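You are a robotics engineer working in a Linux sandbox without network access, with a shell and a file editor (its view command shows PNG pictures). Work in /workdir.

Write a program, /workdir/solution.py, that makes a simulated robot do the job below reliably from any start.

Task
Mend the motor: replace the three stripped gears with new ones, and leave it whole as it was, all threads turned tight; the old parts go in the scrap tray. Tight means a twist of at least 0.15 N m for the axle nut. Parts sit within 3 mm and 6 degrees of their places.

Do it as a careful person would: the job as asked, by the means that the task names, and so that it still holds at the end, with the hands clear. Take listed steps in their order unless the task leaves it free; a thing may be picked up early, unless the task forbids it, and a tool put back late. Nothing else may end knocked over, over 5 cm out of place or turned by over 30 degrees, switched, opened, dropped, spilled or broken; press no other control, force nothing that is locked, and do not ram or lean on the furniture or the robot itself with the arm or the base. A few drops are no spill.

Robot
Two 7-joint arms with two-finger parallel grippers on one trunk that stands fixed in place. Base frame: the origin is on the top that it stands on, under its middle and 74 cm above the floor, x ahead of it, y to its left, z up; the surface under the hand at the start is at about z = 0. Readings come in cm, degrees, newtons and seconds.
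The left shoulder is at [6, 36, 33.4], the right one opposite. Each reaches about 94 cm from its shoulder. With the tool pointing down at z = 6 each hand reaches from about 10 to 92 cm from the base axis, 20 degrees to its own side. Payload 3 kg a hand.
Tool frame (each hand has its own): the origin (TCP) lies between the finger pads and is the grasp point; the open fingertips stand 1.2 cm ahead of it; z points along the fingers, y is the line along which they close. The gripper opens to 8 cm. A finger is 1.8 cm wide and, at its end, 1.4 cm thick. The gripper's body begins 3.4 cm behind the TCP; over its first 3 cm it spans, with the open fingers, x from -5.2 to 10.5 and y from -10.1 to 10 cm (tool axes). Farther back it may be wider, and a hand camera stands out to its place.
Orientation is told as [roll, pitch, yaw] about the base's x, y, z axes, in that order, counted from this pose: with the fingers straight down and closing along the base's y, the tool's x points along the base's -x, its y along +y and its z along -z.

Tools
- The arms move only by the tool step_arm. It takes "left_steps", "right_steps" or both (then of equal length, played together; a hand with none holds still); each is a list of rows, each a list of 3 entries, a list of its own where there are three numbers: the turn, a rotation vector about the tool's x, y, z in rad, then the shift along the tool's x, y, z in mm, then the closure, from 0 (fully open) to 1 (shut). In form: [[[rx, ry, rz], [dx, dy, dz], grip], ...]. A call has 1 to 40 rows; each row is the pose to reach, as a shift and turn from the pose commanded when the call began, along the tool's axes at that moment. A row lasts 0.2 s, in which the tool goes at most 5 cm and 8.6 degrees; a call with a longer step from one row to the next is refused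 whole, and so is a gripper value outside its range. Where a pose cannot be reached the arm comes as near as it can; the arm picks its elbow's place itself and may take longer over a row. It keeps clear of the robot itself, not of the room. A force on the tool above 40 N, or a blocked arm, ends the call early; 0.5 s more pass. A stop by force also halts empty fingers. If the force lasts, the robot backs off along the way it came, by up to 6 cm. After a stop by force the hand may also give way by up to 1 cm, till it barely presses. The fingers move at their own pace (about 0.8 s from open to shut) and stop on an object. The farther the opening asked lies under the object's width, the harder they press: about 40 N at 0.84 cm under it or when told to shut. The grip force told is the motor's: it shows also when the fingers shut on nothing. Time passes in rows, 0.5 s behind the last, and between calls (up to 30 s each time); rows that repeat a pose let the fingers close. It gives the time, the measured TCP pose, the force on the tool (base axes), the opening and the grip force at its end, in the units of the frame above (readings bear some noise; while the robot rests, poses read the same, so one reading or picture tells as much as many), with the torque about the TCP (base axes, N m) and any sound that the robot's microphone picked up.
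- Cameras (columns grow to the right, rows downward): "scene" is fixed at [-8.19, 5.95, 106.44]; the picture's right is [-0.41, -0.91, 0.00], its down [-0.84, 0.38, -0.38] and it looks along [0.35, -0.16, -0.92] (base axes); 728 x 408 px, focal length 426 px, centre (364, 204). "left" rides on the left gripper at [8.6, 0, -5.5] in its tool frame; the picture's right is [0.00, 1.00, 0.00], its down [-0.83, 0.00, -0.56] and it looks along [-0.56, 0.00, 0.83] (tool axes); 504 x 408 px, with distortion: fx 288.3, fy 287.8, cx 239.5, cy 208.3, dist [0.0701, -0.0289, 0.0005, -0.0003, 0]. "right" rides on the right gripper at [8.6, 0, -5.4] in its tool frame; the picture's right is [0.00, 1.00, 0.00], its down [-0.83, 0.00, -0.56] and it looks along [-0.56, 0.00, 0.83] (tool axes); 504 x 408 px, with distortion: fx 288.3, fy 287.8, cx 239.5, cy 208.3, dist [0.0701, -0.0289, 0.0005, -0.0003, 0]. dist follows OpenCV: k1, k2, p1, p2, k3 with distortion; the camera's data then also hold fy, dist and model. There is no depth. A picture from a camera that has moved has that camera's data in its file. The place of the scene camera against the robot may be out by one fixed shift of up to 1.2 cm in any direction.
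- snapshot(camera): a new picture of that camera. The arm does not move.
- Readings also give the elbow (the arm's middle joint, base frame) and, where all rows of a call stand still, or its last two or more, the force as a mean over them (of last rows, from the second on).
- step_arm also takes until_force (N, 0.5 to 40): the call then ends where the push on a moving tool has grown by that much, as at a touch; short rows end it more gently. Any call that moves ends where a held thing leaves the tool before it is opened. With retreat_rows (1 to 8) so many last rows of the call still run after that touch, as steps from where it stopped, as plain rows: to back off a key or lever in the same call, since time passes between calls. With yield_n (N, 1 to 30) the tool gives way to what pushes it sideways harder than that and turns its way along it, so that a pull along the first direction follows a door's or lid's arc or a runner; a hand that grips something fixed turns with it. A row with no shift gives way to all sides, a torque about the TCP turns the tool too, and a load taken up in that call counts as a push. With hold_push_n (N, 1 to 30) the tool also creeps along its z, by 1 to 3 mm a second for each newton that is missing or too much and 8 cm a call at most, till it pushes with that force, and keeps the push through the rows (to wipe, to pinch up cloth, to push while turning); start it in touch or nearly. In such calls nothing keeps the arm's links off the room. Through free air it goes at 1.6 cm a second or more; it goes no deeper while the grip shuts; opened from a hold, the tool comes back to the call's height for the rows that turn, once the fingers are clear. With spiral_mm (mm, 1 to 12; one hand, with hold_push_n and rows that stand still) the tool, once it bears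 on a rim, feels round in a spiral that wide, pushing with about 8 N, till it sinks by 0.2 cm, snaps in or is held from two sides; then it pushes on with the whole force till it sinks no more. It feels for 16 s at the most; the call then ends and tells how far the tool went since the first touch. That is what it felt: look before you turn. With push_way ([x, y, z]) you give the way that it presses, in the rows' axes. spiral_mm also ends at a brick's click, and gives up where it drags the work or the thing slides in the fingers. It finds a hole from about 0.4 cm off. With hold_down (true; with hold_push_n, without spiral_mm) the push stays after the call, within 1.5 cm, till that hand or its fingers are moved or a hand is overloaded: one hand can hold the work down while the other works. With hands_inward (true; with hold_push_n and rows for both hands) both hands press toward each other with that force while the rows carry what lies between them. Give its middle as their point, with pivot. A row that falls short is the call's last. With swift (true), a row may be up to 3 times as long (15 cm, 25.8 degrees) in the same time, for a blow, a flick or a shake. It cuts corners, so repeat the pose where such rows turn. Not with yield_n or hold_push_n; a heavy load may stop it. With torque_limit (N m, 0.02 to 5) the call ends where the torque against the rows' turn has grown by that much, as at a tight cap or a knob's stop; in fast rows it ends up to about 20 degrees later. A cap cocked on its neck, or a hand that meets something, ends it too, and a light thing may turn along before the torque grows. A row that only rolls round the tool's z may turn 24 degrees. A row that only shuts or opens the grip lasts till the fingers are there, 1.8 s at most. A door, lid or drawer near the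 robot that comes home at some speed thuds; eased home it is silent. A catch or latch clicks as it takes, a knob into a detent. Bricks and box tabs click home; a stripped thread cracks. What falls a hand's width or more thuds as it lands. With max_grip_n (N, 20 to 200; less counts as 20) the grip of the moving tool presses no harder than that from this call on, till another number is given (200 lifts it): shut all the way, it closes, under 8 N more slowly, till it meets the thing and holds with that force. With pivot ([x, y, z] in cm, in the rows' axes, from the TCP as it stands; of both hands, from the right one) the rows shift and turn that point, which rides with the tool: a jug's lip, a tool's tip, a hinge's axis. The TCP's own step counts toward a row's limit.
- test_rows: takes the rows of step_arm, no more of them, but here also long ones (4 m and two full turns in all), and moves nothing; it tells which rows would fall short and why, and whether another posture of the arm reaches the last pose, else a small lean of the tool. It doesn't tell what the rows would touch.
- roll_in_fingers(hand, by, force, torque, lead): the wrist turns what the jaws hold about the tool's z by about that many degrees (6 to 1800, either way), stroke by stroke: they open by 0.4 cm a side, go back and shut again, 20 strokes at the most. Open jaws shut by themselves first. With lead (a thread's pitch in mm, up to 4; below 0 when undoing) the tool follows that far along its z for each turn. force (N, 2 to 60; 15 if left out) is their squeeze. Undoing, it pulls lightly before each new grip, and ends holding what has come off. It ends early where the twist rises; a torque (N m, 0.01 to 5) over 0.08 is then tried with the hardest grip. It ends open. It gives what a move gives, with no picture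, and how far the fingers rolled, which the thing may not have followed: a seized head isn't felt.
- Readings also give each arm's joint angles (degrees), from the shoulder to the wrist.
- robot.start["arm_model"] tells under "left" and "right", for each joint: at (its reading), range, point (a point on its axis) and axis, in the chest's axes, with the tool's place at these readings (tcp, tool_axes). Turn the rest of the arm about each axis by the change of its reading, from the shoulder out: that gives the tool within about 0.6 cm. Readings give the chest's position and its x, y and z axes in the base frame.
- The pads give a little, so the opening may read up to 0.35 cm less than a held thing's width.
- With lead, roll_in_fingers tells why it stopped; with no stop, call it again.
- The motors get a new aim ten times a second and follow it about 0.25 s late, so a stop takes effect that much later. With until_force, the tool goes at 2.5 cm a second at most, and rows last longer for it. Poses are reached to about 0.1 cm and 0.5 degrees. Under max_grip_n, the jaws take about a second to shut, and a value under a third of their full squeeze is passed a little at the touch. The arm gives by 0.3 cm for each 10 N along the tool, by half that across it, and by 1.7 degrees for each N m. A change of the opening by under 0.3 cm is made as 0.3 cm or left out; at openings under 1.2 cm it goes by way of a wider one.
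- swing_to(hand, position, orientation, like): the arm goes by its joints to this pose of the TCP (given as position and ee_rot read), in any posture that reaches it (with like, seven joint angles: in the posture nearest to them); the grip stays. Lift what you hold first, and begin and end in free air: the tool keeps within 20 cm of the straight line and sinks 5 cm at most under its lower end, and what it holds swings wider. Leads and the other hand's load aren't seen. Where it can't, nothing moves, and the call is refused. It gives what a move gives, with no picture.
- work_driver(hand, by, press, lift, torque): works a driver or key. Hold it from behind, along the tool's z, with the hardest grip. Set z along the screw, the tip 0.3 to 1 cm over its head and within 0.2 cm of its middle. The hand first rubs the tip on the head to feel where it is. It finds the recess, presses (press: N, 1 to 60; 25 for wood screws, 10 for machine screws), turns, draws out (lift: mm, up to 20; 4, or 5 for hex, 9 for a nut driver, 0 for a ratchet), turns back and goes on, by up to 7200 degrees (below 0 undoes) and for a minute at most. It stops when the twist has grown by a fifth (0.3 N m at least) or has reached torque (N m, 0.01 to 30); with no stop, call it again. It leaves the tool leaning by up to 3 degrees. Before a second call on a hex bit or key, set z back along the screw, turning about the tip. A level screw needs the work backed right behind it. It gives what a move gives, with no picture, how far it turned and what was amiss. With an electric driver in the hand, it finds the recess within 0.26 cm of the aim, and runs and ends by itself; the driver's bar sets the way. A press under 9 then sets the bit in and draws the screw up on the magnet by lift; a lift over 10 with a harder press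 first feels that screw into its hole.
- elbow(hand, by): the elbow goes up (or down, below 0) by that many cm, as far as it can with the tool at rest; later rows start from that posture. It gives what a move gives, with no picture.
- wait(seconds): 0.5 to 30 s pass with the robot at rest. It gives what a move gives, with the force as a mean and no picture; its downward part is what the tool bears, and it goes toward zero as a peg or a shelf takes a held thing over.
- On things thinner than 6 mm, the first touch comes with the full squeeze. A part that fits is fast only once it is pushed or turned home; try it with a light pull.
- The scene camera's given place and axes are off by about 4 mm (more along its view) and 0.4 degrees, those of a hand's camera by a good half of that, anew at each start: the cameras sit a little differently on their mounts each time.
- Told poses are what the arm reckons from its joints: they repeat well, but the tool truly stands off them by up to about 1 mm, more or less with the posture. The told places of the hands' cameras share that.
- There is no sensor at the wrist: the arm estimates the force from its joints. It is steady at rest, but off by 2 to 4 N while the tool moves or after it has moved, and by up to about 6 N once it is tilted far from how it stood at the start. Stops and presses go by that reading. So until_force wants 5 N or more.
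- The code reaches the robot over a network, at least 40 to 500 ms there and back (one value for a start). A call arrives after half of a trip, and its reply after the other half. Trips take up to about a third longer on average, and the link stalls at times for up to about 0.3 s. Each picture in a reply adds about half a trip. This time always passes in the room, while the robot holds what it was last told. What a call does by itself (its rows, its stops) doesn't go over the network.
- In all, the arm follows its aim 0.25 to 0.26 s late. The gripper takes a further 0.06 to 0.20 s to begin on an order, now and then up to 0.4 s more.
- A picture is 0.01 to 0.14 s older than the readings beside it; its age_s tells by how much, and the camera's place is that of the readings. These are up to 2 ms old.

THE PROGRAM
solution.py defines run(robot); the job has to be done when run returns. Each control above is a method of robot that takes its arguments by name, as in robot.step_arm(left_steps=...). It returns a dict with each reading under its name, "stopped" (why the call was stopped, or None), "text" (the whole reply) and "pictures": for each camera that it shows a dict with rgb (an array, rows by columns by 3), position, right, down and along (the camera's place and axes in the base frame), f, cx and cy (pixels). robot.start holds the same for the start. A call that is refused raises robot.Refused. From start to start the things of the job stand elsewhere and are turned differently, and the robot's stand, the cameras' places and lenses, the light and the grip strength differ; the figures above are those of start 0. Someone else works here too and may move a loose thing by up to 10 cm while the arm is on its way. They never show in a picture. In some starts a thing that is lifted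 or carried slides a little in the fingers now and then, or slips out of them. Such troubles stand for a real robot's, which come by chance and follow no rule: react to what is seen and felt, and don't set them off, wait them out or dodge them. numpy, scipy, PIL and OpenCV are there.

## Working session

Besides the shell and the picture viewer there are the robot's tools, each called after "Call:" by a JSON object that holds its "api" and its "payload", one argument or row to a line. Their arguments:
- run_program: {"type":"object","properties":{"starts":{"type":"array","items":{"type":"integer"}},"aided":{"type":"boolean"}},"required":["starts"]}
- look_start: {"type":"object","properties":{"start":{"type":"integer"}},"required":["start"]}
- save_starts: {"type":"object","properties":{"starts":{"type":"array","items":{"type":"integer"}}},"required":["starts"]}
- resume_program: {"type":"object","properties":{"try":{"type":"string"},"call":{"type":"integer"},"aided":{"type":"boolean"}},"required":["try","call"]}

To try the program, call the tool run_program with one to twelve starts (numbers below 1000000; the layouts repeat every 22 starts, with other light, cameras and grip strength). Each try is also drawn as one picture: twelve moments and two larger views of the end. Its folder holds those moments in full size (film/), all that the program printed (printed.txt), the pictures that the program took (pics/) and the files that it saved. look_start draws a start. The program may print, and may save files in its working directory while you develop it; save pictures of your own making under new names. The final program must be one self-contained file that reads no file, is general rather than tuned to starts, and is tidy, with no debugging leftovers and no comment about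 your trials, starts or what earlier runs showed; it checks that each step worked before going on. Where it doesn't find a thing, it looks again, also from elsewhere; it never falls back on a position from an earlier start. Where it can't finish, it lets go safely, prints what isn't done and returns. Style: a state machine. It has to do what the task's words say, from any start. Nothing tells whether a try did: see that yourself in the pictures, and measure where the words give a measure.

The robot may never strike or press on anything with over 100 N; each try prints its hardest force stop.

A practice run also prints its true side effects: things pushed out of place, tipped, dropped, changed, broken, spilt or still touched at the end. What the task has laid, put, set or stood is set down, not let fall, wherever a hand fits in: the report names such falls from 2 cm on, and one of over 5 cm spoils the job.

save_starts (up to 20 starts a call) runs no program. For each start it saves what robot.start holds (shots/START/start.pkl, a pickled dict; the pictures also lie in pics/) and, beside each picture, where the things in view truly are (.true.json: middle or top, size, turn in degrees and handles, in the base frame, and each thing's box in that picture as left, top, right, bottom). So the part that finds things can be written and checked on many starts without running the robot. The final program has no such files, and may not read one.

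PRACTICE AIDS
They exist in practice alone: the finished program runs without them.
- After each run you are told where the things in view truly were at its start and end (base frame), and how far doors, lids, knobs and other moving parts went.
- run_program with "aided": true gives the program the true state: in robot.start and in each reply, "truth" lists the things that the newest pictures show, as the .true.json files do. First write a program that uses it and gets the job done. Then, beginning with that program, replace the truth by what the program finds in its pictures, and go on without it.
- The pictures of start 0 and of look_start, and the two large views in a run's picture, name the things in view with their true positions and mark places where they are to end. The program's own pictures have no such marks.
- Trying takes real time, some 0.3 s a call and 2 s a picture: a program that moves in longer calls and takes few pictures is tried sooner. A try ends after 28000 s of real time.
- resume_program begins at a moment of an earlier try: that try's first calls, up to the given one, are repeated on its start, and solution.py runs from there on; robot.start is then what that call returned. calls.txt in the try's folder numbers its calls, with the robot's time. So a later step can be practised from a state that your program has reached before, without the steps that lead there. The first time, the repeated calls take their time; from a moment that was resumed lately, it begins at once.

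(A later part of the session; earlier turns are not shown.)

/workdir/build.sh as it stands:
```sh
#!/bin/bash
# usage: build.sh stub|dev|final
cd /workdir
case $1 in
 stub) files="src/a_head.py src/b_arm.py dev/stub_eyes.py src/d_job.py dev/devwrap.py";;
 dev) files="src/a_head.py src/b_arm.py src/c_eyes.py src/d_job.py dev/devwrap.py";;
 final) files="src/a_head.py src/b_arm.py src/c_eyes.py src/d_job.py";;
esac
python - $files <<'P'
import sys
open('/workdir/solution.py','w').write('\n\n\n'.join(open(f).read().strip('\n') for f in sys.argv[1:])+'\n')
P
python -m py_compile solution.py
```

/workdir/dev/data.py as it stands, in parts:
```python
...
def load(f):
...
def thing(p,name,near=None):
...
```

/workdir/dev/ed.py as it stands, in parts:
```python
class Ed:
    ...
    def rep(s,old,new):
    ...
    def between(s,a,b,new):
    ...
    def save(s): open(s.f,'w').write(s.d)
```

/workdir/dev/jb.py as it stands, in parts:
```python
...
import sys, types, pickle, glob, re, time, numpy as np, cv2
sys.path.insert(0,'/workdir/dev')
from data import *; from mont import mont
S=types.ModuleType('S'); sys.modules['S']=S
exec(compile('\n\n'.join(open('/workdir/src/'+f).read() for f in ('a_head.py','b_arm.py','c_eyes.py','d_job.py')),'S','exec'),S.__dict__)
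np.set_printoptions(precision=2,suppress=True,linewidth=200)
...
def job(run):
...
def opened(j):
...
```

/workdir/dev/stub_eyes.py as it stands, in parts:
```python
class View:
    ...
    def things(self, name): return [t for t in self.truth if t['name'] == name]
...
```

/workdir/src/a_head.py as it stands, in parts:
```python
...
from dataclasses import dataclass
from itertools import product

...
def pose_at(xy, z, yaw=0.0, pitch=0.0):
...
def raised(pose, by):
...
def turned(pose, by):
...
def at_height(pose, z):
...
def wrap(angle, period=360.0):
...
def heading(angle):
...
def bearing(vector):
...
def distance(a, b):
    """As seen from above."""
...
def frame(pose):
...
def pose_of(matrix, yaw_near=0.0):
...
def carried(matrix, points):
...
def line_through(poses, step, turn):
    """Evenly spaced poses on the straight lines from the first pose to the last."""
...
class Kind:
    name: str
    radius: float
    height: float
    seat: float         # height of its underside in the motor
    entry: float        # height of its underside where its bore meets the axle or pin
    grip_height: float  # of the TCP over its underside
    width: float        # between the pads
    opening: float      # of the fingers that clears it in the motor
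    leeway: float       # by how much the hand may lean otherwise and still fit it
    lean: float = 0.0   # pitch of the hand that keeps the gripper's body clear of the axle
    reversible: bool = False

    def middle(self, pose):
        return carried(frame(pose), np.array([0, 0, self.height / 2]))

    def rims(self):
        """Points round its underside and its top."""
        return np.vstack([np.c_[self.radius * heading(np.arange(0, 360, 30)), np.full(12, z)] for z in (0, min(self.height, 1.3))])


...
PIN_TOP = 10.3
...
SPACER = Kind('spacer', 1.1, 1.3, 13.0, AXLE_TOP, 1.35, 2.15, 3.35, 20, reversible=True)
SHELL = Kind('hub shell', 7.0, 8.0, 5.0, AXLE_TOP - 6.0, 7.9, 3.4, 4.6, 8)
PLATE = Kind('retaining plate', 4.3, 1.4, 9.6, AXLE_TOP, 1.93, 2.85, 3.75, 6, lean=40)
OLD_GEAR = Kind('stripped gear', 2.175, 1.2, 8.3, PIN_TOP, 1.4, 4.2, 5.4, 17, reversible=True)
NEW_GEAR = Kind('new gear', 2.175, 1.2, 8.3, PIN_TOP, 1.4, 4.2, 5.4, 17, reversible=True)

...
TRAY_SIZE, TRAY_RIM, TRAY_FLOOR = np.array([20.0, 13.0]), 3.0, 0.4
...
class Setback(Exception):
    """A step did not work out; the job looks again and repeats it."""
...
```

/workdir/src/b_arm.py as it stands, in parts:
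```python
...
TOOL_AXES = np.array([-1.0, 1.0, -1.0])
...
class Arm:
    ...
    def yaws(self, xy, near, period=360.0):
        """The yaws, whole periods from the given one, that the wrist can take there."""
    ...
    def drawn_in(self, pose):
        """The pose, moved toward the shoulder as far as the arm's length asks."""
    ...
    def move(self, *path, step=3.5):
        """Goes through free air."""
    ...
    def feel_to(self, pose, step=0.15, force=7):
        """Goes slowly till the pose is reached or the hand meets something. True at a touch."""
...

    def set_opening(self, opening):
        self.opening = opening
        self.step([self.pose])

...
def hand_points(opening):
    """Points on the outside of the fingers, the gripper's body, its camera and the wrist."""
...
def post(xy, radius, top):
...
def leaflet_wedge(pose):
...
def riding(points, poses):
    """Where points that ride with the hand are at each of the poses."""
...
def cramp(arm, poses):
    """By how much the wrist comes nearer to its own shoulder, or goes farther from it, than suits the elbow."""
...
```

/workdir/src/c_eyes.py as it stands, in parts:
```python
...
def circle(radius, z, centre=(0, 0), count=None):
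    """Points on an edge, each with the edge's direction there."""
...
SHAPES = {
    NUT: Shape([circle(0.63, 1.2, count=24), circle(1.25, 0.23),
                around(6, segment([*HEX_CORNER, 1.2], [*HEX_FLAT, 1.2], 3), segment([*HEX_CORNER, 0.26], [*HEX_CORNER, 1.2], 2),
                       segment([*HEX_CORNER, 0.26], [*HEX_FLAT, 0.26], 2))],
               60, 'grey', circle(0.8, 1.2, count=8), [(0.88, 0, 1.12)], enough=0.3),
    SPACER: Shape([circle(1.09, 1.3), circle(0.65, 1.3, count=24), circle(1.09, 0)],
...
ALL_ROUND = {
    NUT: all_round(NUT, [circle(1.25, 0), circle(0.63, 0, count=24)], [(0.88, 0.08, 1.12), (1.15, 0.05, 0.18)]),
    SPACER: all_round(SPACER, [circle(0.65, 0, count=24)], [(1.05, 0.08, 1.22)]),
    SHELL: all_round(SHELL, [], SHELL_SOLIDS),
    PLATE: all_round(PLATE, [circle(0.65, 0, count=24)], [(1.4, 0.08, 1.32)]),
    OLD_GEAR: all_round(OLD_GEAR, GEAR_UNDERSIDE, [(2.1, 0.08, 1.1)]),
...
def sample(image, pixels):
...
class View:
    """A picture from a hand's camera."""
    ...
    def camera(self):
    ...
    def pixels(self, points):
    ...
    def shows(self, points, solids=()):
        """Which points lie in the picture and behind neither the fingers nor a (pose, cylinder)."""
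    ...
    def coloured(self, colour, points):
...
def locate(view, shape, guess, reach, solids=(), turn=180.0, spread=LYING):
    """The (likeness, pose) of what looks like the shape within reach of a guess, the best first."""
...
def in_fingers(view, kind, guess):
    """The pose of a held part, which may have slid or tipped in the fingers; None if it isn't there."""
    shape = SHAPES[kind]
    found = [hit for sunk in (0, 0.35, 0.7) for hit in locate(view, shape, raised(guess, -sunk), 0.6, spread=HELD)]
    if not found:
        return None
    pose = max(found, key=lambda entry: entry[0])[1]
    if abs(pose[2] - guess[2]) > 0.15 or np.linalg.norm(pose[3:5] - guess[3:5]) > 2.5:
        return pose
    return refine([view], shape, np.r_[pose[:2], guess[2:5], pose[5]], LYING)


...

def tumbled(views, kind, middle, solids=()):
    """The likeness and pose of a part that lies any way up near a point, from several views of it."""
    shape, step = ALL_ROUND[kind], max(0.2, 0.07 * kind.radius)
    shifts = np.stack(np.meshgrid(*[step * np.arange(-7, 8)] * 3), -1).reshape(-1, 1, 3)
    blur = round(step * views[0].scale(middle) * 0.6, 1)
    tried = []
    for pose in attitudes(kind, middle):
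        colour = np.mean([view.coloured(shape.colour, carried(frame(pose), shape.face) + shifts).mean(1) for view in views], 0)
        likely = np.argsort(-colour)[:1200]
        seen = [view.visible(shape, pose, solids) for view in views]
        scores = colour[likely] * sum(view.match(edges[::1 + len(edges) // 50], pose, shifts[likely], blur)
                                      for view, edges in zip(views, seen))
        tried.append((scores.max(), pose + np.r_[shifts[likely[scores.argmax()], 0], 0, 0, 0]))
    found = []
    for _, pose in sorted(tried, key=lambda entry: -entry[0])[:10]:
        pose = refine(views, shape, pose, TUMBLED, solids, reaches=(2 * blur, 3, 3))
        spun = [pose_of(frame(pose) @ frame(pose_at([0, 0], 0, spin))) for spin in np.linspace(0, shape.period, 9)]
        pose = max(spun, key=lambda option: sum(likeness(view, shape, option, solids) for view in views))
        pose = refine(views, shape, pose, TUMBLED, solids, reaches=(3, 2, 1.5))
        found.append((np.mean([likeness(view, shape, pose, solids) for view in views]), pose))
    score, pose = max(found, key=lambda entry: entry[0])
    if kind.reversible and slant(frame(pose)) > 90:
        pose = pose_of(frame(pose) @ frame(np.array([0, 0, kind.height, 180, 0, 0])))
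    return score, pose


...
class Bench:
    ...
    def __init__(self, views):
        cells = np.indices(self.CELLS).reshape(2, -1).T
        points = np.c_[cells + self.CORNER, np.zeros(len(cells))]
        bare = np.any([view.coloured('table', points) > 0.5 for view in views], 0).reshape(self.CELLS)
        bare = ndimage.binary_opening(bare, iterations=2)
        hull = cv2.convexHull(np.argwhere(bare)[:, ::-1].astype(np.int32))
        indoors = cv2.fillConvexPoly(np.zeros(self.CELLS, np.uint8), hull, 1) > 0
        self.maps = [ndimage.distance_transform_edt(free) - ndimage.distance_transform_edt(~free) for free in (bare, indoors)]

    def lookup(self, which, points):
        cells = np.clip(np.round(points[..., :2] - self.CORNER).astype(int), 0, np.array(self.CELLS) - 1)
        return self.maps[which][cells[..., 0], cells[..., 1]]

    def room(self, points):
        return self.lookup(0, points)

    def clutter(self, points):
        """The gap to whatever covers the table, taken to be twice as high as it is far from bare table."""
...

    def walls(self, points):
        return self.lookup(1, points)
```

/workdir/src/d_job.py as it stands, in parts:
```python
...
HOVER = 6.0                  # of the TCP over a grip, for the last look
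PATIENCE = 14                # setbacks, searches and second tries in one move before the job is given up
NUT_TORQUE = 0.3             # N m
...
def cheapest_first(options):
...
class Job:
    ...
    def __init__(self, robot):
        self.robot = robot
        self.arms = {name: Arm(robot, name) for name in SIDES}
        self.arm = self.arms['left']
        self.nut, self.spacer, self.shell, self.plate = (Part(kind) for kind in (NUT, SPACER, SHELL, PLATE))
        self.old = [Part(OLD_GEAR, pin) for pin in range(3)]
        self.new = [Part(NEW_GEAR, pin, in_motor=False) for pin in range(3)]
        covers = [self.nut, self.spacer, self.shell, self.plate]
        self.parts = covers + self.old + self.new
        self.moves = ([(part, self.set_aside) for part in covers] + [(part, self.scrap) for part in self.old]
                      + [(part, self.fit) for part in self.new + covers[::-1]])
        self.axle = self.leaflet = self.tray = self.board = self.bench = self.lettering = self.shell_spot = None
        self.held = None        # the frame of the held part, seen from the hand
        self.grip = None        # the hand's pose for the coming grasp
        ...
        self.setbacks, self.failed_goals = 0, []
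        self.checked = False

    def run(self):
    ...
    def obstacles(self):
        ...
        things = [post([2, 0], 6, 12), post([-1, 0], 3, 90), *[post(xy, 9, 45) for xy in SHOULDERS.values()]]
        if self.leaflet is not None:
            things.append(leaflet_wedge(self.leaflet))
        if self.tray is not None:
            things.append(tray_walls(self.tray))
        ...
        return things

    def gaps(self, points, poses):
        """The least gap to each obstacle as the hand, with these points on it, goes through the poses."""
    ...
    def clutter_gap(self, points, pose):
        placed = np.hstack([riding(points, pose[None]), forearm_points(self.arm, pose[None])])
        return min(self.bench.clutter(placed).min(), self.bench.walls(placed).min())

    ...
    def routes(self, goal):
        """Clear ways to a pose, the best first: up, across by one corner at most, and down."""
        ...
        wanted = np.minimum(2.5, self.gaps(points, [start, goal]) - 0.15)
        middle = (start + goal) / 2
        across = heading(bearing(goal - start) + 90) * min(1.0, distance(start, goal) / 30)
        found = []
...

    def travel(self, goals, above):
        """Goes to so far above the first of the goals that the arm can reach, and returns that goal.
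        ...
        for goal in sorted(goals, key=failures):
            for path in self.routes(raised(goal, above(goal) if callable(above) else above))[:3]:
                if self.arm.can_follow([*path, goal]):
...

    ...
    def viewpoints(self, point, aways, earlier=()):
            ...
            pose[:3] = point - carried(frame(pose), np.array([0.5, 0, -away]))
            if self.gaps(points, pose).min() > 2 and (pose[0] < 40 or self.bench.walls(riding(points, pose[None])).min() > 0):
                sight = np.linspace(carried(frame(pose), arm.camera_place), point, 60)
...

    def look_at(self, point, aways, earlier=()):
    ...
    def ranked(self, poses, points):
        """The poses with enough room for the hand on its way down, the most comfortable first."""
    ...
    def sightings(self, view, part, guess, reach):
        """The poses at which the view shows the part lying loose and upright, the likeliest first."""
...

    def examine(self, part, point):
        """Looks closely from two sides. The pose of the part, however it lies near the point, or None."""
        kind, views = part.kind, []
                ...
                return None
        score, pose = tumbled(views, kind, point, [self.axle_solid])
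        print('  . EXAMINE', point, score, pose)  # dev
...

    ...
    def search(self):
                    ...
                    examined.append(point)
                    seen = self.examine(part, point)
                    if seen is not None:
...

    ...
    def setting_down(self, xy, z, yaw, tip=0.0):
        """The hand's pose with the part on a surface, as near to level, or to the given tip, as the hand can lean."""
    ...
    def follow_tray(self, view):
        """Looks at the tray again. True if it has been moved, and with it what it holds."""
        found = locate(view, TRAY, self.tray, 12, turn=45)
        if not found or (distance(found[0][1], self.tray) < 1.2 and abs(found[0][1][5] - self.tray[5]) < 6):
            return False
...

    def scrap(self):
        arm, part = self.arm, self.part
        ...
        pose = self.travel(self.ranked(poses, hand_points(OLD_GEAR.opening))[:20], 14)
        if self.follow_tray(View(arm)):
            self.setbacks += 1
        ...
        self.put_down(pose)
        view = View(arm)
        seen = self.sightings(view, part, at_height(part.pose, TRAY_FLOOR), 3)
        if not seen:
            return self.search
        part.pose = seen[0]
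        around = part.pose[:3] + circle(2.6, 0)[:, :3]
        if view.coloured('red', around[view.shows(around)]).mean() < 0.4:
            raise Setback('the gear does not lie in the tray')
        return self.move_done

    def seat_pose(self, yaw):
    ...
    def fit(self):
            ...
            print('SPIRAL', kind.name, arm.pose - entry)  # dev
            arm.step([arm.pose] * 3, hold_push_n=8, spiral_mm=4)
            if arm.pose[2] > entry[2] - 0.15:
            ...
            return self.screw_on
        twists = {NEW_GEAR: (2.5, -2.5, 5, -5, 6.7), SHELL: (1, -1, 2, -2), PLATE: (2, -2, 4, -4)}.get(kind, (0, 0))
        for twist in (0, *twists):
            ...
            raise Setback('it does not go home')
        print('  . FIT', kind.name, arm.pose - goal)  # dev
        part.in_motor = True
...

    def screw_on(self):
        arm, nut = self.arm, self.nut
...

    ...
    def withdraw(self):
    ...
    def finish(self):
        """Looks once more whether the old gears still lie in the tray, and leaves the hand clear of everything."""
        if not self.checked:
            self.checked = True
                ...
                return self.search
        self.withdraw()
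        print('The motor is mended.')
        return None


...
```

View /tmp/m.png

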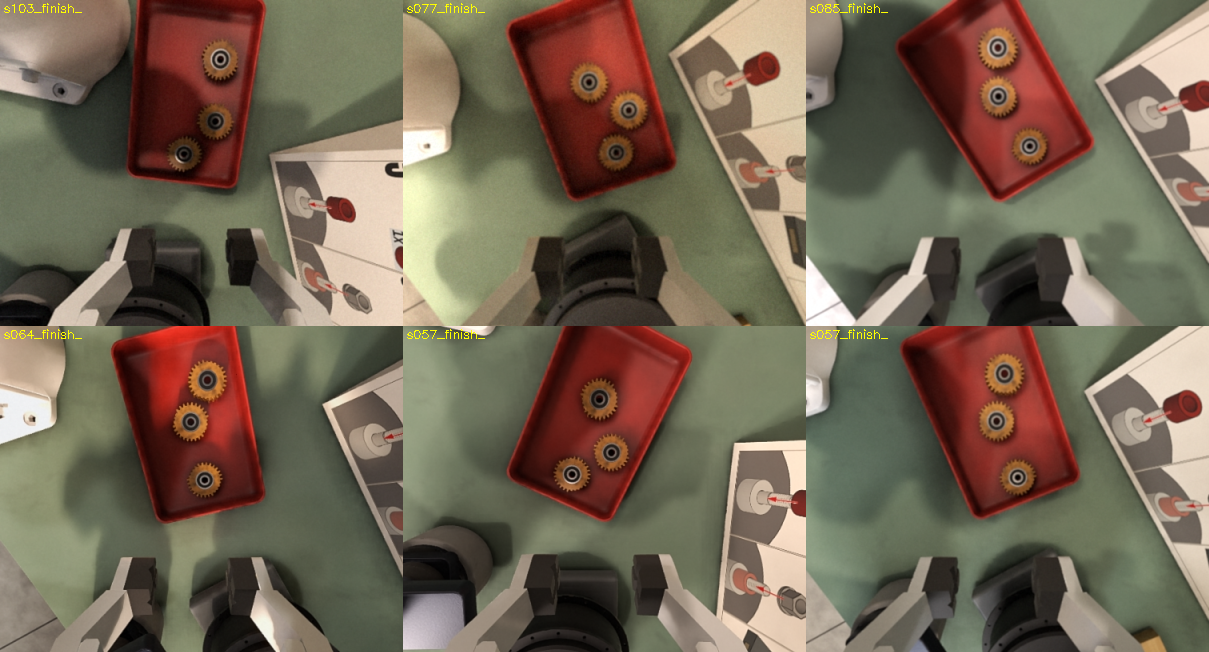

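```bash
cd /workdir && cat > /tmp/e3.py <<'EOF'
import sys; sys.path.insert(0,'/workdir/dev')
from ed import Ed
a=Ed('a_head.py')
a.rep("from itertools import product","from itertools import islice, product")
a.rep('''    lean: float = 0.0   # pitch''','''    keyed: float = 0.0  # height over its seat from which it goes on only at the right yaw
    lean: float = 0.0   # pitch''')
a.rep("3.4, 4.6, 8)","3.4, 4.6, 8, keyed=1.2)")
a.rep("3.75, 6, lean=40)","3.75, 6, keyed=0.7, lean=40)")
a.rep("NEW_GEAR = Kind('new gear', 2.175, 1.2, 8.3, PIN_TOP, 1.4, 4.2, 5.4, 17, reversible=True)","NEW_GEAR = Kind('new gear', 2.175, 1.2, 8.3, PIN_TOP, 1.4, 4.2, 5.4, 17, keyed=1.2, reversible=True)")
a.save()

b=Ed('b_arm.py')
b.rep('''    def set_opening(self, opening):''','''    def feel_round(self, width_mm):
        """Presses down lightly and circles till what the hand holds sinks."""
        down = -frame(self.pose)[2, :3] * TOOL_AXES
        self.step([self.pose] * 3, hold_push_n=8, spiral_mm=width_mm, push_way=down.tolist())

    def set_opening(self, opening):''')
b.save()

c=Ed('c_eyes.py')
c.between('''        hull = cv2.convexHull(''','''    def room(self''','''        self.map = ndimage.distance_transform_edt(bare) - ndimage.distance_transform_edt(~bare)
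        self.far_edge = np.median([np.nonzero(line)[0].max() for line in bare.T if line.any()]) + self.CORNER[0]

''')
c.rep('''        return self.lookup(0, points)
''','''        cells = np.clip(np.round(points[..., :2] - self.CORNER).astype(int), 0, np.array(self.CELLS) - 1)
        return self.map[cells[..., 0], cells[..., 1]]
''')
c.rep('''    def walls(self, points):
        return self.lookup(1, points)''','''    def wall(self, points):
        return self.far_edge - points[..., 0]''')
c.rep('''    pose = max(found, key=lambda entry: entry[0])[1]
    if abs(pose[2]''','''    pose = max(found, key=lambda entry: entry[0])[1]
    if kind is SHELL:
        pose[5] = guess[5] + wrap(pose[5] - guess[5], shape.period)
    if abs(pose[2]''')
c.rep('''def tumbled(views, kind, middle, solids=()):
    """The likeness and pose of a part that lies any way up near a point, from several views of it."""
    shape, step = ALL_ROUND[kind], max(0.2, 0.07 * kind.radius)
    shifts = np.stack(np.meshgrid(*[step * np.arange(-7, 8)] * 3), -1).reshape(-1, 1, 3)
''','''def tumbled(views, kind, middle, solids=(), toward=None):
    """The likeness and pose of a part that lies any way up near a point, from several views of it.
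    It may also lie some way along the line from there toward the camera that saw the point."""
    shape, step = ALL_ROUND[kind], max(0.2, 0.07 * kind.radius)
    span = step * np.arange(-7, 8)
    shifts = np.stack(np.meshgrid(span, span, span if toward is None else np.arange(span[0], 3.5, step)), -1).reshape(-1, 1, 3)
    if toward is not None:
        shifts[..., :2] += shifts[..., 2:] * (toward - middle)[:2] / (toward - middle)[2]
        shifts = shifts[middle[2] + shifts[:, 0, 2] > 0.3]
''')
c.save()

d=Ed('d_job.py')
d.rep('''        if self.leaflet is not None:
            things.append(leaflet_wedge(self.leaflet))
''','''        if self.bench is not None:
            things.append(self.bench.wall)
        if self.leaflet is not None:
            things.append(leaflet_wedge(self.leaflet))
''')
d.rep("return min(self.bench.clutter(placed).min(), self.bench.walls(placed).min())","return self.bench.clutter(placed).min()")
d.rep(" > 2 and (pose[0] < 40 or self.bench.walls(riding(points, pose[None])).min() > 0):"," > 2:")
d.between("        middle = (start + goal) / 2\n","    def travel(self",'''        across = bearing(goal - start) + 90
        sides = (0, 180) if distance(start, goal) > 15 else range(0, 360, 60)
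        asides = [np.zeros(2)] + [by * heading(across + side) for by in (4, 8, 13) for side in sides]
        options = []
        for height, aside in product(max(start[2], goal[2]) + np.array([0, 3, 6, 9, 12, 16, 20, 26]), asides):
            corners = start, (start + goal) / 2 + np.r_[aside, 0, 0, 0, 0], goal
            path = [*[self.arm.drawn_in(at_height(corner, height)) for corner in corners], goal]
            line = line_through([start, *path], step=1.5, turn=8)
            options.append((height + 0.3 * np.linalg.norm(aside) + 3 * cramp(self.arm, line), (path, line)))
        return (path for path, line in cheapest_first(options) if np.all(self.gaps(points, line) >= wanted))

''')
d.rep("for path in self.routes(raised(goal, above(goal) if callable(above) else above))[:3]:","for path in islice(self.routes(raised(goal, above(goal) if callable(above) else above)), 3):")
d.rep("def examine(self, part, point):\n","def examine(self, part, point, seen_from):\n")
d.rep("tumbled(views, kind, point, [self.axle_solid])","tumbled(views, kind, point, [self.axle_solid], toward=seen_from.camera[:3, 3])")
d.rep("seen = self.examine(part, point)","seen = self.examine(part, point, view)")
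d.rep("arm.step([arm.pose] * 3, hold_push_n=8, spiral_mm=4)","arm.feel_round(3)")
d.between("        twists = {NEW_GEAR:","        print('  . FIT'",'''        self.push_home(goal)
''')
d.rep('''    def screw_on(self):''','''    def push_home(self, goal):
        """Slides the part down its post. Where it catches, the hand feels round; where it is keyed, the hand twists."""
        arm, kind = self.arm, self.part.kind
        twists = [sign * by * (1.7 if kind is NEW_GEAR else 1) for by in (1, 2, 3, 4) for sign in (1, -1)]
        twist = 0
        for _ in range(10):
            arm.feel_to(raised(turned(goal, twist), -0.1), step=0.2, force=10)
            short = arm.pose[2] - goal[2]
            if short < 0.35:
                return
            if abs(short - kind.keyed) > 0.25:
                print('CAUGHT', kind.name, arm.pose - goal)  # dev
                arm.feel_round(2)
                if arm.pose[2] - goal[2] < 0.35 or arm.pose[2] - goal[2] > short - 0.1:
                    break
            elif twists:
                twist = twists.pop(0)
                print('TWIST', kind.name, twist, arm.pose - goal)  # dev
                arm.move(raised(arm.pose, 0.3), at_height(turned(goal, twist), arm.pose[2] + 0.4), step=0.2)
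        if arm.pose[2] > goal[2] + 0.55:
            raise Setback('it does not go home')

    def screw_on(self):''')
d.between("    def scrap(self):","        if self.follow_tray(View(arm)):",'''    def scrap_poses(self):
        """The hand's poses that lay the held gear on the tray's floor, then those that lay it on another gear."""
        arm, points = self.arm, hand_points(OLD_GEAR.opening)
        spots = [carried(frame(self.tray), np.array([along, across, TRAY_FLOOR]))
                 for along in np.linspace(-6.9, 6.9, 7) for across in np.linspace(-3.4, 3.4, 5)]
        spots = [spot for spot in spots if all(distance(spot, gear.pose) > 4.7 for gear in self.scrapped)]
        stacks = [gear.pose[:3] + [0, 0, OLD_GEAR.height] for gear in self.scrapped
                  if gear.upright and sum(distance(gear.pose, other.pose) < 2 for other in self.scrapped) == 1]
        poses = []
        for places in (sorted(spots, key=lambda spot: -distance(spot, arm.shoulder))[:12], stacks):
            options = [self.setting_down(place, place[2], yaw, tip)
                       for place in places for yaw in arm.yaws(place, 0, 15) for tip in (0, 12, 24, 36)]
            options = [pose for pose in options if cramp(arm, [pose, raised(pose, TRAY_HOVER)]) < 2.5]
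            poses += self.ranked(options, points)[:12]
        return poses

    def scrap(self):
        arm, part = self.arm, self.part
        pose = self.travel(self.scrap_poses(), TRAY_HOVER)
''')
d.rep('''        view = View(arm)
        seen = self.sightings(view, part, at_height(part.pose, TRAY_FLOOR), 3)
        if not seen:
            return self.search
        part.pose = seen[0]
        around = part.pose[:3] + circle(2.6, 0)[:, :3]
        if view.coloured('red', around[view.shows(around)]).mean() < 0.4:
            raise Setback('the gear does not lie in the tray')
        return self.move_done
''','''        stacked = any(distance(part.pose, gear.pose) < 2 for gear in self.scrapped)
        view = View(arm)
        seen = locate(view, SHAPES[OLD_GEAR], pose_at(part.pose, TRAY_FLOOR + stacked * OLD_GEAR.height), 2.5)
        if not seen:
            return self.search
        part.pose = seen[0][1]
        around = np.r_[part.pose[:2], TRAY_FLOOR] + circle(2.8, 0)[:, :3]
        if view.coloured('red', around[view.shows(around)]).mean() < 0.3:
            raise Setback('the gear does not lie in the tray')
        return self.move_done
''')
d.rep("PATIENCE = 14 ","TRAY_HOVER = 12.0            # likewise over the tray, to see all of it\nPATIENCE = 14 ")
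d.between("        if not self.checked:","        self.withdraw()\n        print('The motor",'''        if self.unchecked:
            view = self.look_at(self.tray[:3], (22, 30, 38))
            self.follow_tray(view)
        while self.unchecked:
            gear = self.unchecked.pop()
            top = carried(frame(gear.pose), SHAPES[OLD_GEAR].face)
            if (view.coloured('orange', top) - view.coloured('red', top)).mean() < 0.3:
                print('RECHECK', gear.pose)  # dev
                self.moves = [(gear, self.scrap)]
                return self.search
''')
d.rep("        self.checked = False\n","        self.unchecked = list(self.old)\n")
d.save()
EOF
python /tmp/e3.py && ./build.sh dev && cat > /tmp/t.py <<'EOF'
import sys; sys.path.insert(0,'/workdir/dev')
from jb import *
import os
for run in sorted(os.listdir('/workdir/runs'))[int(sys.argv[1])::2]:
    if run[:3] in('025','026','027') or run=='024_start142':
        j=job(run); opened(j); out=[]; t=time.time()
        for g in j.old:
            j.moves=[(g,j.scrap)]; g.in_motor=False; j.held=S.frame(S.pose_at([0,0],-1.4)); j.arm.width=4.2; j.arm.opening=0
            P=j.scrap_poses()
            if not P: out.append(None); g.pose=S.pose_at([0,0],0); continue
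            p=P[0]; q=S.pose_of(S.frame(p)@j.held); st=any(S.distance(q,o.pose)<2 for o in j.scrapped); g.pose=S.pose_at(q,0.4+1.2*st)
            out.append(f"{q[:2].round(1)} tip{p[4]:.0f} y{p[5]:.0f} c{S.cramp(j.arm,[p,S.raised(p,12)]):.1f} n{len(P)}"+' STACK'*st)
        print(run[-3:],j.bench.far_edge,j.tray[:2].round(0),*out,round(time.time()-t),sep=' | ')
EOF
(OMP_NUM_THREADS=1 python /tmp/t.py 0 > /tmp/o1 &  OMP_NUM_THREADS=1 python /tmp/t.py 1 > /tmp/o2; wait); sort /tmp/o1 /tmp/o2
```

```text
142 | 74.0 | [25. 33.] | [26.8 35.2] tip0 y195 c0.0 n12 | [23.3 30.8] tip0 y195 c0.0 n24 | [24.8 26.1] tip0 y90 c0.0 n24 | 2
143 | 73.0 | [26. 28.] | [27.2 25.5] tip24 y0 c0.0 n12 | [26.  21.5] tip24 y-90 c0.0 n24 | [25.8 30.5] tip24 y-45 c2.1 n24 | 2
144 | 74.0 | [22. 25.] | [22.  22.9] tip24 y-30 c1.3 n12 | [26.5 28.4] tip24 y-30 c0.0 n24 | [20.7 28.7] tip36 y-30 c1.3 n15 | 1
145 | 73.0 | [20. 14.] | [18.3  7.2] tip0 y-105 c0.0 n12 | [19.9 14.2] tip12 y-75 c0.5 n23 | [21.8 21.4] tip36 y-105 c0.8 n24 | 2
146 | 73.0 | [23. 16.] | [22.5  9.4] tip0 y-90 c0.0 n12 | [22.8 16.6] tip12 y-60 c0.6 n24 | [23.3 24. ] tip36 y-90 c0.3 n23 | 2
147 | 74.0 | [24. 28.] | [24.3 25.4] tip24 y-15 c0.8 n12 | [27.1 31.9] tip24 y-15 c0.3 n24 | [22.7 21.7] tip36 y-105 c0.8 n19 | 1
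148 | 73.0 | [22. 16.] | [24.1  9.9] tip0 y-75 c0.0 n12 | [20.7 13.7] tip12 y-15 c0.5 n24 | [21.  19.1] tip24 y-90 c0.9 n24 | 2
149 | 73.0 | [18. 15.] | [17.7  8. ] tip0 y-90 c0.4 n12 | [18.3 17.4] tip24 y-30 c0.2 n22 | [21.3 12.2] tip12 y0 c0.0 n20 | 2
150 | 73.0 | [25. 15.] | [26.6 12.7] tip0 y0 c0.0 n12 | [25.7  7.9] tip0 y-75 c0.0 n24 | [24.  17.2] tip12 y-60 c0.3 n24 | 2
155 | 73.0 | [21. 12.] | [23.  10.1] tip0 y-180 c0.0 n12 | [21.   5.6] tip0 y-90 c0.0 n24 | [21.5 15.1] tip12 y-75 c0.4 n24 | 2
156 | 73.0 | [22. 15.] | [22.9 10.4] tip0 y-90 c0.1 n12 | [21.9 17.8] tip24 y-90 c0.0 n24 | [22.9 10.4] tip0 y-90 c0.0 n12 STACK | 2
157 | 73.0 | [20. 27.] | [20.5 24.7] tip36 y0 c1.0 n12 | [21.5 31.7] tip36 y-15 c1.6 n11 | [19.9 25.3] tip36 y-45 c0.3 n6 STACK | 1
158 | 74.0 | [25. 23.] | [25.8 20.1] tip12 y-15 c1.1 n12 | [24.8 25.2] tip24 y-45 c0.4 n24 | [23.6 16.1] tip12 y-90 c0.6 n23 | 2
159 | 73.0 | [23. 17.] | [23.7 10.6] tip0 y-90 c0.0 n12 | [26.4 17.6] tip12 y0 c0.0 n24 | [21.  19.8] tip24 y-15 c0.8 n24 | 2
160 | 73.0 | [21. 18.] | [18.6 11.8] tip12 y-105 c0.0 n12 | [20.9 20.7] tip24 y-45 c0.5 n24 | [22.6 15.1] tip24 y-15 c0.0 n17 | 1
161 | 73.0 | [18. 17.] | [19.9 14. ] tip12 y-30 c0.6 n12 | [15.2 16.4] tip24 y-45 c0.6 n24 | [15.3 11.4] tip12 y-120 c1.3 n24 | 2
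162 | 73.0 | [24. 27.] | [25.2 24.6] tip24 y-15 c0.0 n12 | [28.1 31.1] tip24 y-15 c0.0 n24 | [23.3 20.8] tip24 y-90 c1.1 n24 | 2
163 | 74.0 | [22. 16.] | [23.5 13. ] tip12 y0 c0.0 n12 | [21.4  8.7] tip0 y-105 c0.0 n24 | [20.5 18.3] tip24 y-30 c0.0 n24 | 2
```

```bash
cd /workdir && cat > /tmp/t.py <<'EOF'
import sys; sys.path.insert(0,'/workdir/dev')
from jb import *
import os
for run in sorted(os.listdir('/workdir/runs'))[int(sys.argv[1])::2]:
    if run[:3] in('025','027') or run=='024_start142':
        j=job(run); out=[]; T=None
        ps=[load(f) for f in sorted(glob.glob(f'/workdir/runs/{run}/s*_scrap_*.pkl'))]
        for p in ps:
            t=thing(p,'scrap tray') or thing(p,'mot scrap')
            if t: T=np.array(t.get('centre',t.get('top'))[:2])
        for p in ps:
            if p['width']>5: continue
            r=S.locate(view(j,p),S.TRAY,j.tray,12,turn=45)
            out.append(f'{(r[0][1][:2]-T).round(1)} {r[0][0]:.2f}' if r else None)
        print(run[-3:],(j.tray[:2]-T).round(1),*out,sep=' | ')
EOF
(OMP_NUM_THREADS=1 python /tmp/t.py 0 > /tmp/o1 &  OMP_NUM_THREADS=1 python /tmp/t.py 1 > /tmp/o2; wait); sort /tmp/o1 /tmp/o2
```

```text
142 | [0.1 0.1] | [ 0.2 -0.3] 0.87 | [-0.2  0.1] 0.84 | None
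143 | [ 0.2 -0. ] | [-0.1  0.1] 0.86 | [-0.1  0.2] 0.59 | [0.1 0.4] 0.72
144 | [-0.7  0.3] | [-0.1  0.8] 0.61 | [-0.2  0.7] 0.69 | [-0.1  0.8] 0.70 | [-0.1  0.7] 0.69 | [-0.1  0.7] 0.68 | [-0.   0.6] 0.68 | [-0.   0.6] 0.68 | [0.  0.6] 0.68 | [0.1 0.5] 0.68 | [0.1 0.5] 0.68 | [0.1 0.5] 0.69 | [0.2 0.5] 0.68 | [0.2 0.4] 0.68 | [0.2 0.4] 0.67 | [0.3 0.3] 0.69 | [0.3 0.3] 0.68
145 | [-0.  0.] | [0.1 0.4] 0.89 | [0.3 0.1] 0.84 | [0.2 0.3] 0.62
146 | [ 0.1 -0.6] | [-0.2  0.3] 0.86 | [0.2 0.4] 0.83 | [0.  0.3] 0.55
155 | [ 0. -0.] | [ 0.8 -0.3] 0.70 | [0.  0.3] 0.68 | [0.4 0.3] 0.90
156 | [ 0.3 -0.2] | [0.3 0. ] 0.90 | [ 0.2 -0.3] 0.76
157 | [-0.  -0.2] | [0.1 0.3] 0.68 | [0.3 1.3] 0.67 | [0.1 0.3] 0.61 | [0.1 0.2] 0.63
158 | [0.2 0.1] | [-0.1 -0. ] 0.85 | [0.3 0.1] 0.64 | [-0.   0.3] 0.89 | [0.1 0.6] 0.87
159 | [0.2 0.2] | [-0.   0.2] 0.89 | [ 0.1 -0. ] 0.61 | [0.1 0.3] 0.66
160 | [0.1 0.2] | [0.2 0.1] 0.90 | [ 0.2 -0.2] 0.54 | [0.2 0.3] 0.72
161 | [-0.1 -0.2] | [0.2 0.3] 0.85 | [0.3 0. ] 0.85 | [0.3 0.1] 0.51
162 | [ 0.1 -0.1] | [ 0.1 -0.1] 0.72 | [ 0.1 -0.1] 0.61
163 | [-0.  -0.6] | [ 0.3 -0. ] 0.90 | [ 0.3 -0.2] 0.59 | [0.2 0.2] 0.62
```

```bash
cd /workdir && cat > /tmp/t.py <<'EOF'
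import sys; sys.path.insert(0,'/workdir/dev')
from jb import *
ims=[]
for run,pat in (('027_start163','s001*'),('027_start163','s*_finish*'),('025_start146','s001*'),('027_start159','s*_scrap*')):
    j=job(run); p=load(sorted(glob.glob(f'/workdir/runs/{run}/{pat}.pkl'))[0]); v=view(j,p)
    t=thing(p,'scrap tray') or thing(p,'mot scrap'); print(t)
    T=S.pose_at(t.get('centre',t.get('top')),0,t['yaw'])
    # rectified top view at rim height
    u,w=np.meshgrid(np.arange(-12,12,0.04),np.arange(-8,8,0.04))
    P=S.carried(S.frame(T),np.dstack([u,w,np.full(u.shape,3.0)]))
    im=S.sample(v.image,v.pixels(P))[...,::-1]; im=(255*(im/255.)**.7).astype('u1').copy()
    for sx in(-10,10):
        for y in range(-6,7,2): cv2.circle(im,(int((sx+12)/.04),int((y+8)/.04)),1,(255,255,0),-1)
    for sy in(-6.5,6.5):
        for x in range(-10,11,2): cv2.circle(im,(int((x+12)/.04),int((sy+8)/.04)),1,(255,255,0),-1)
    ims.append(im)
cv2.imwrite('/tmp/m.png',np.vstack([np.hstack(ims[:2]),np.hstack(ims[2:])]))
EOF
python /tmp/t.py
```

```text
{'name': 'mot scrap', 'top': [22.4, 16.1, 0.4], 'size': [19.4, 12.4], 'yaw': -98.0}
{'name': 'scrap tray', 'centre': [22.4, 16.1, 1.5], 'size': [20.0, 13.0, 3.0], 'yaw': -98.0, 'tilt': 0, 'foot_top_z': [0.0, 3.0]}
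{'name': 'mot scrap', 'top': [22.8, 16.9, 0.4], 'size': [19.4, 12.4], 'yaw': -92.0}
{'name': 'scrap tray', 'centre': [23.1, 17.3, 1.5], 'size': [20.0, 13.0, 3.0], 'yaw': -88.0, 'tilt': 0, 'foot_top_z': [0.0, 3.0]}
```

View /tmp/m.png

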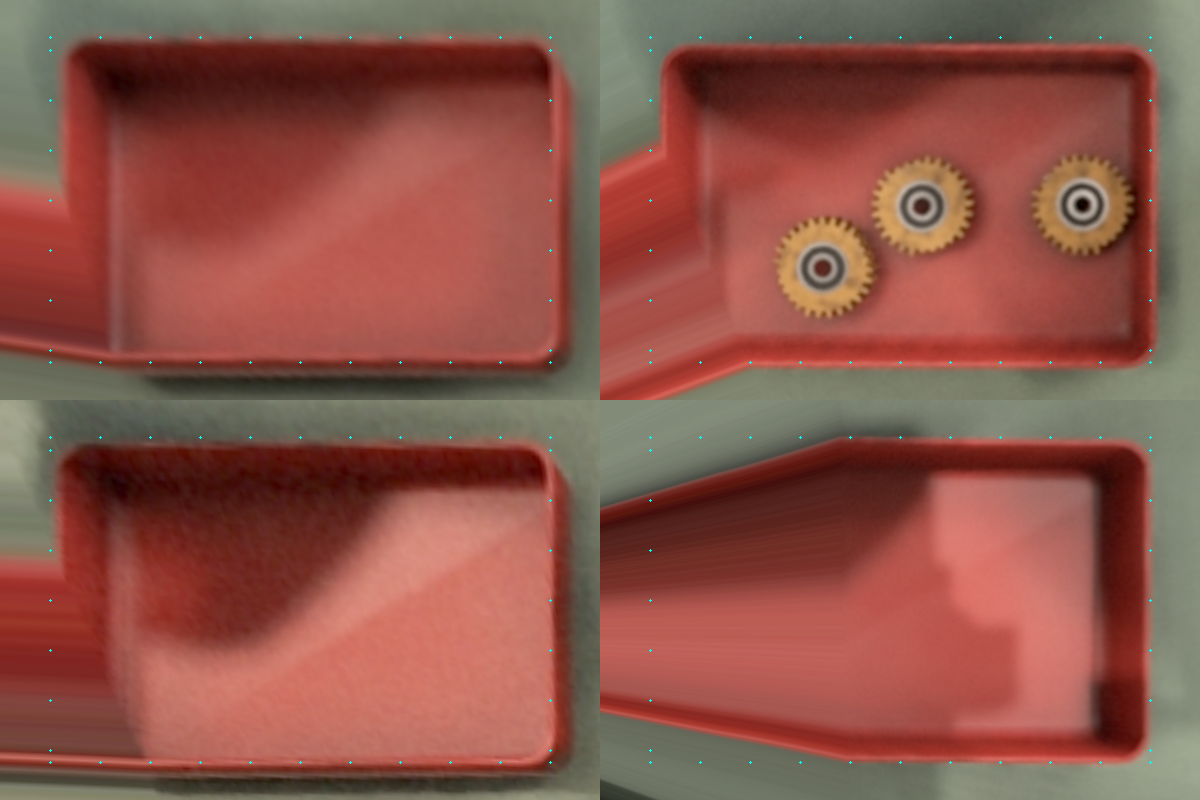

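```bash
cd /workdir && sed -i 's/self.tray) < 1.2 and abs/self.tray) < 1.8 and abs/' src/d_job.py && ./build.sh dev
```

```text
(no output)
```

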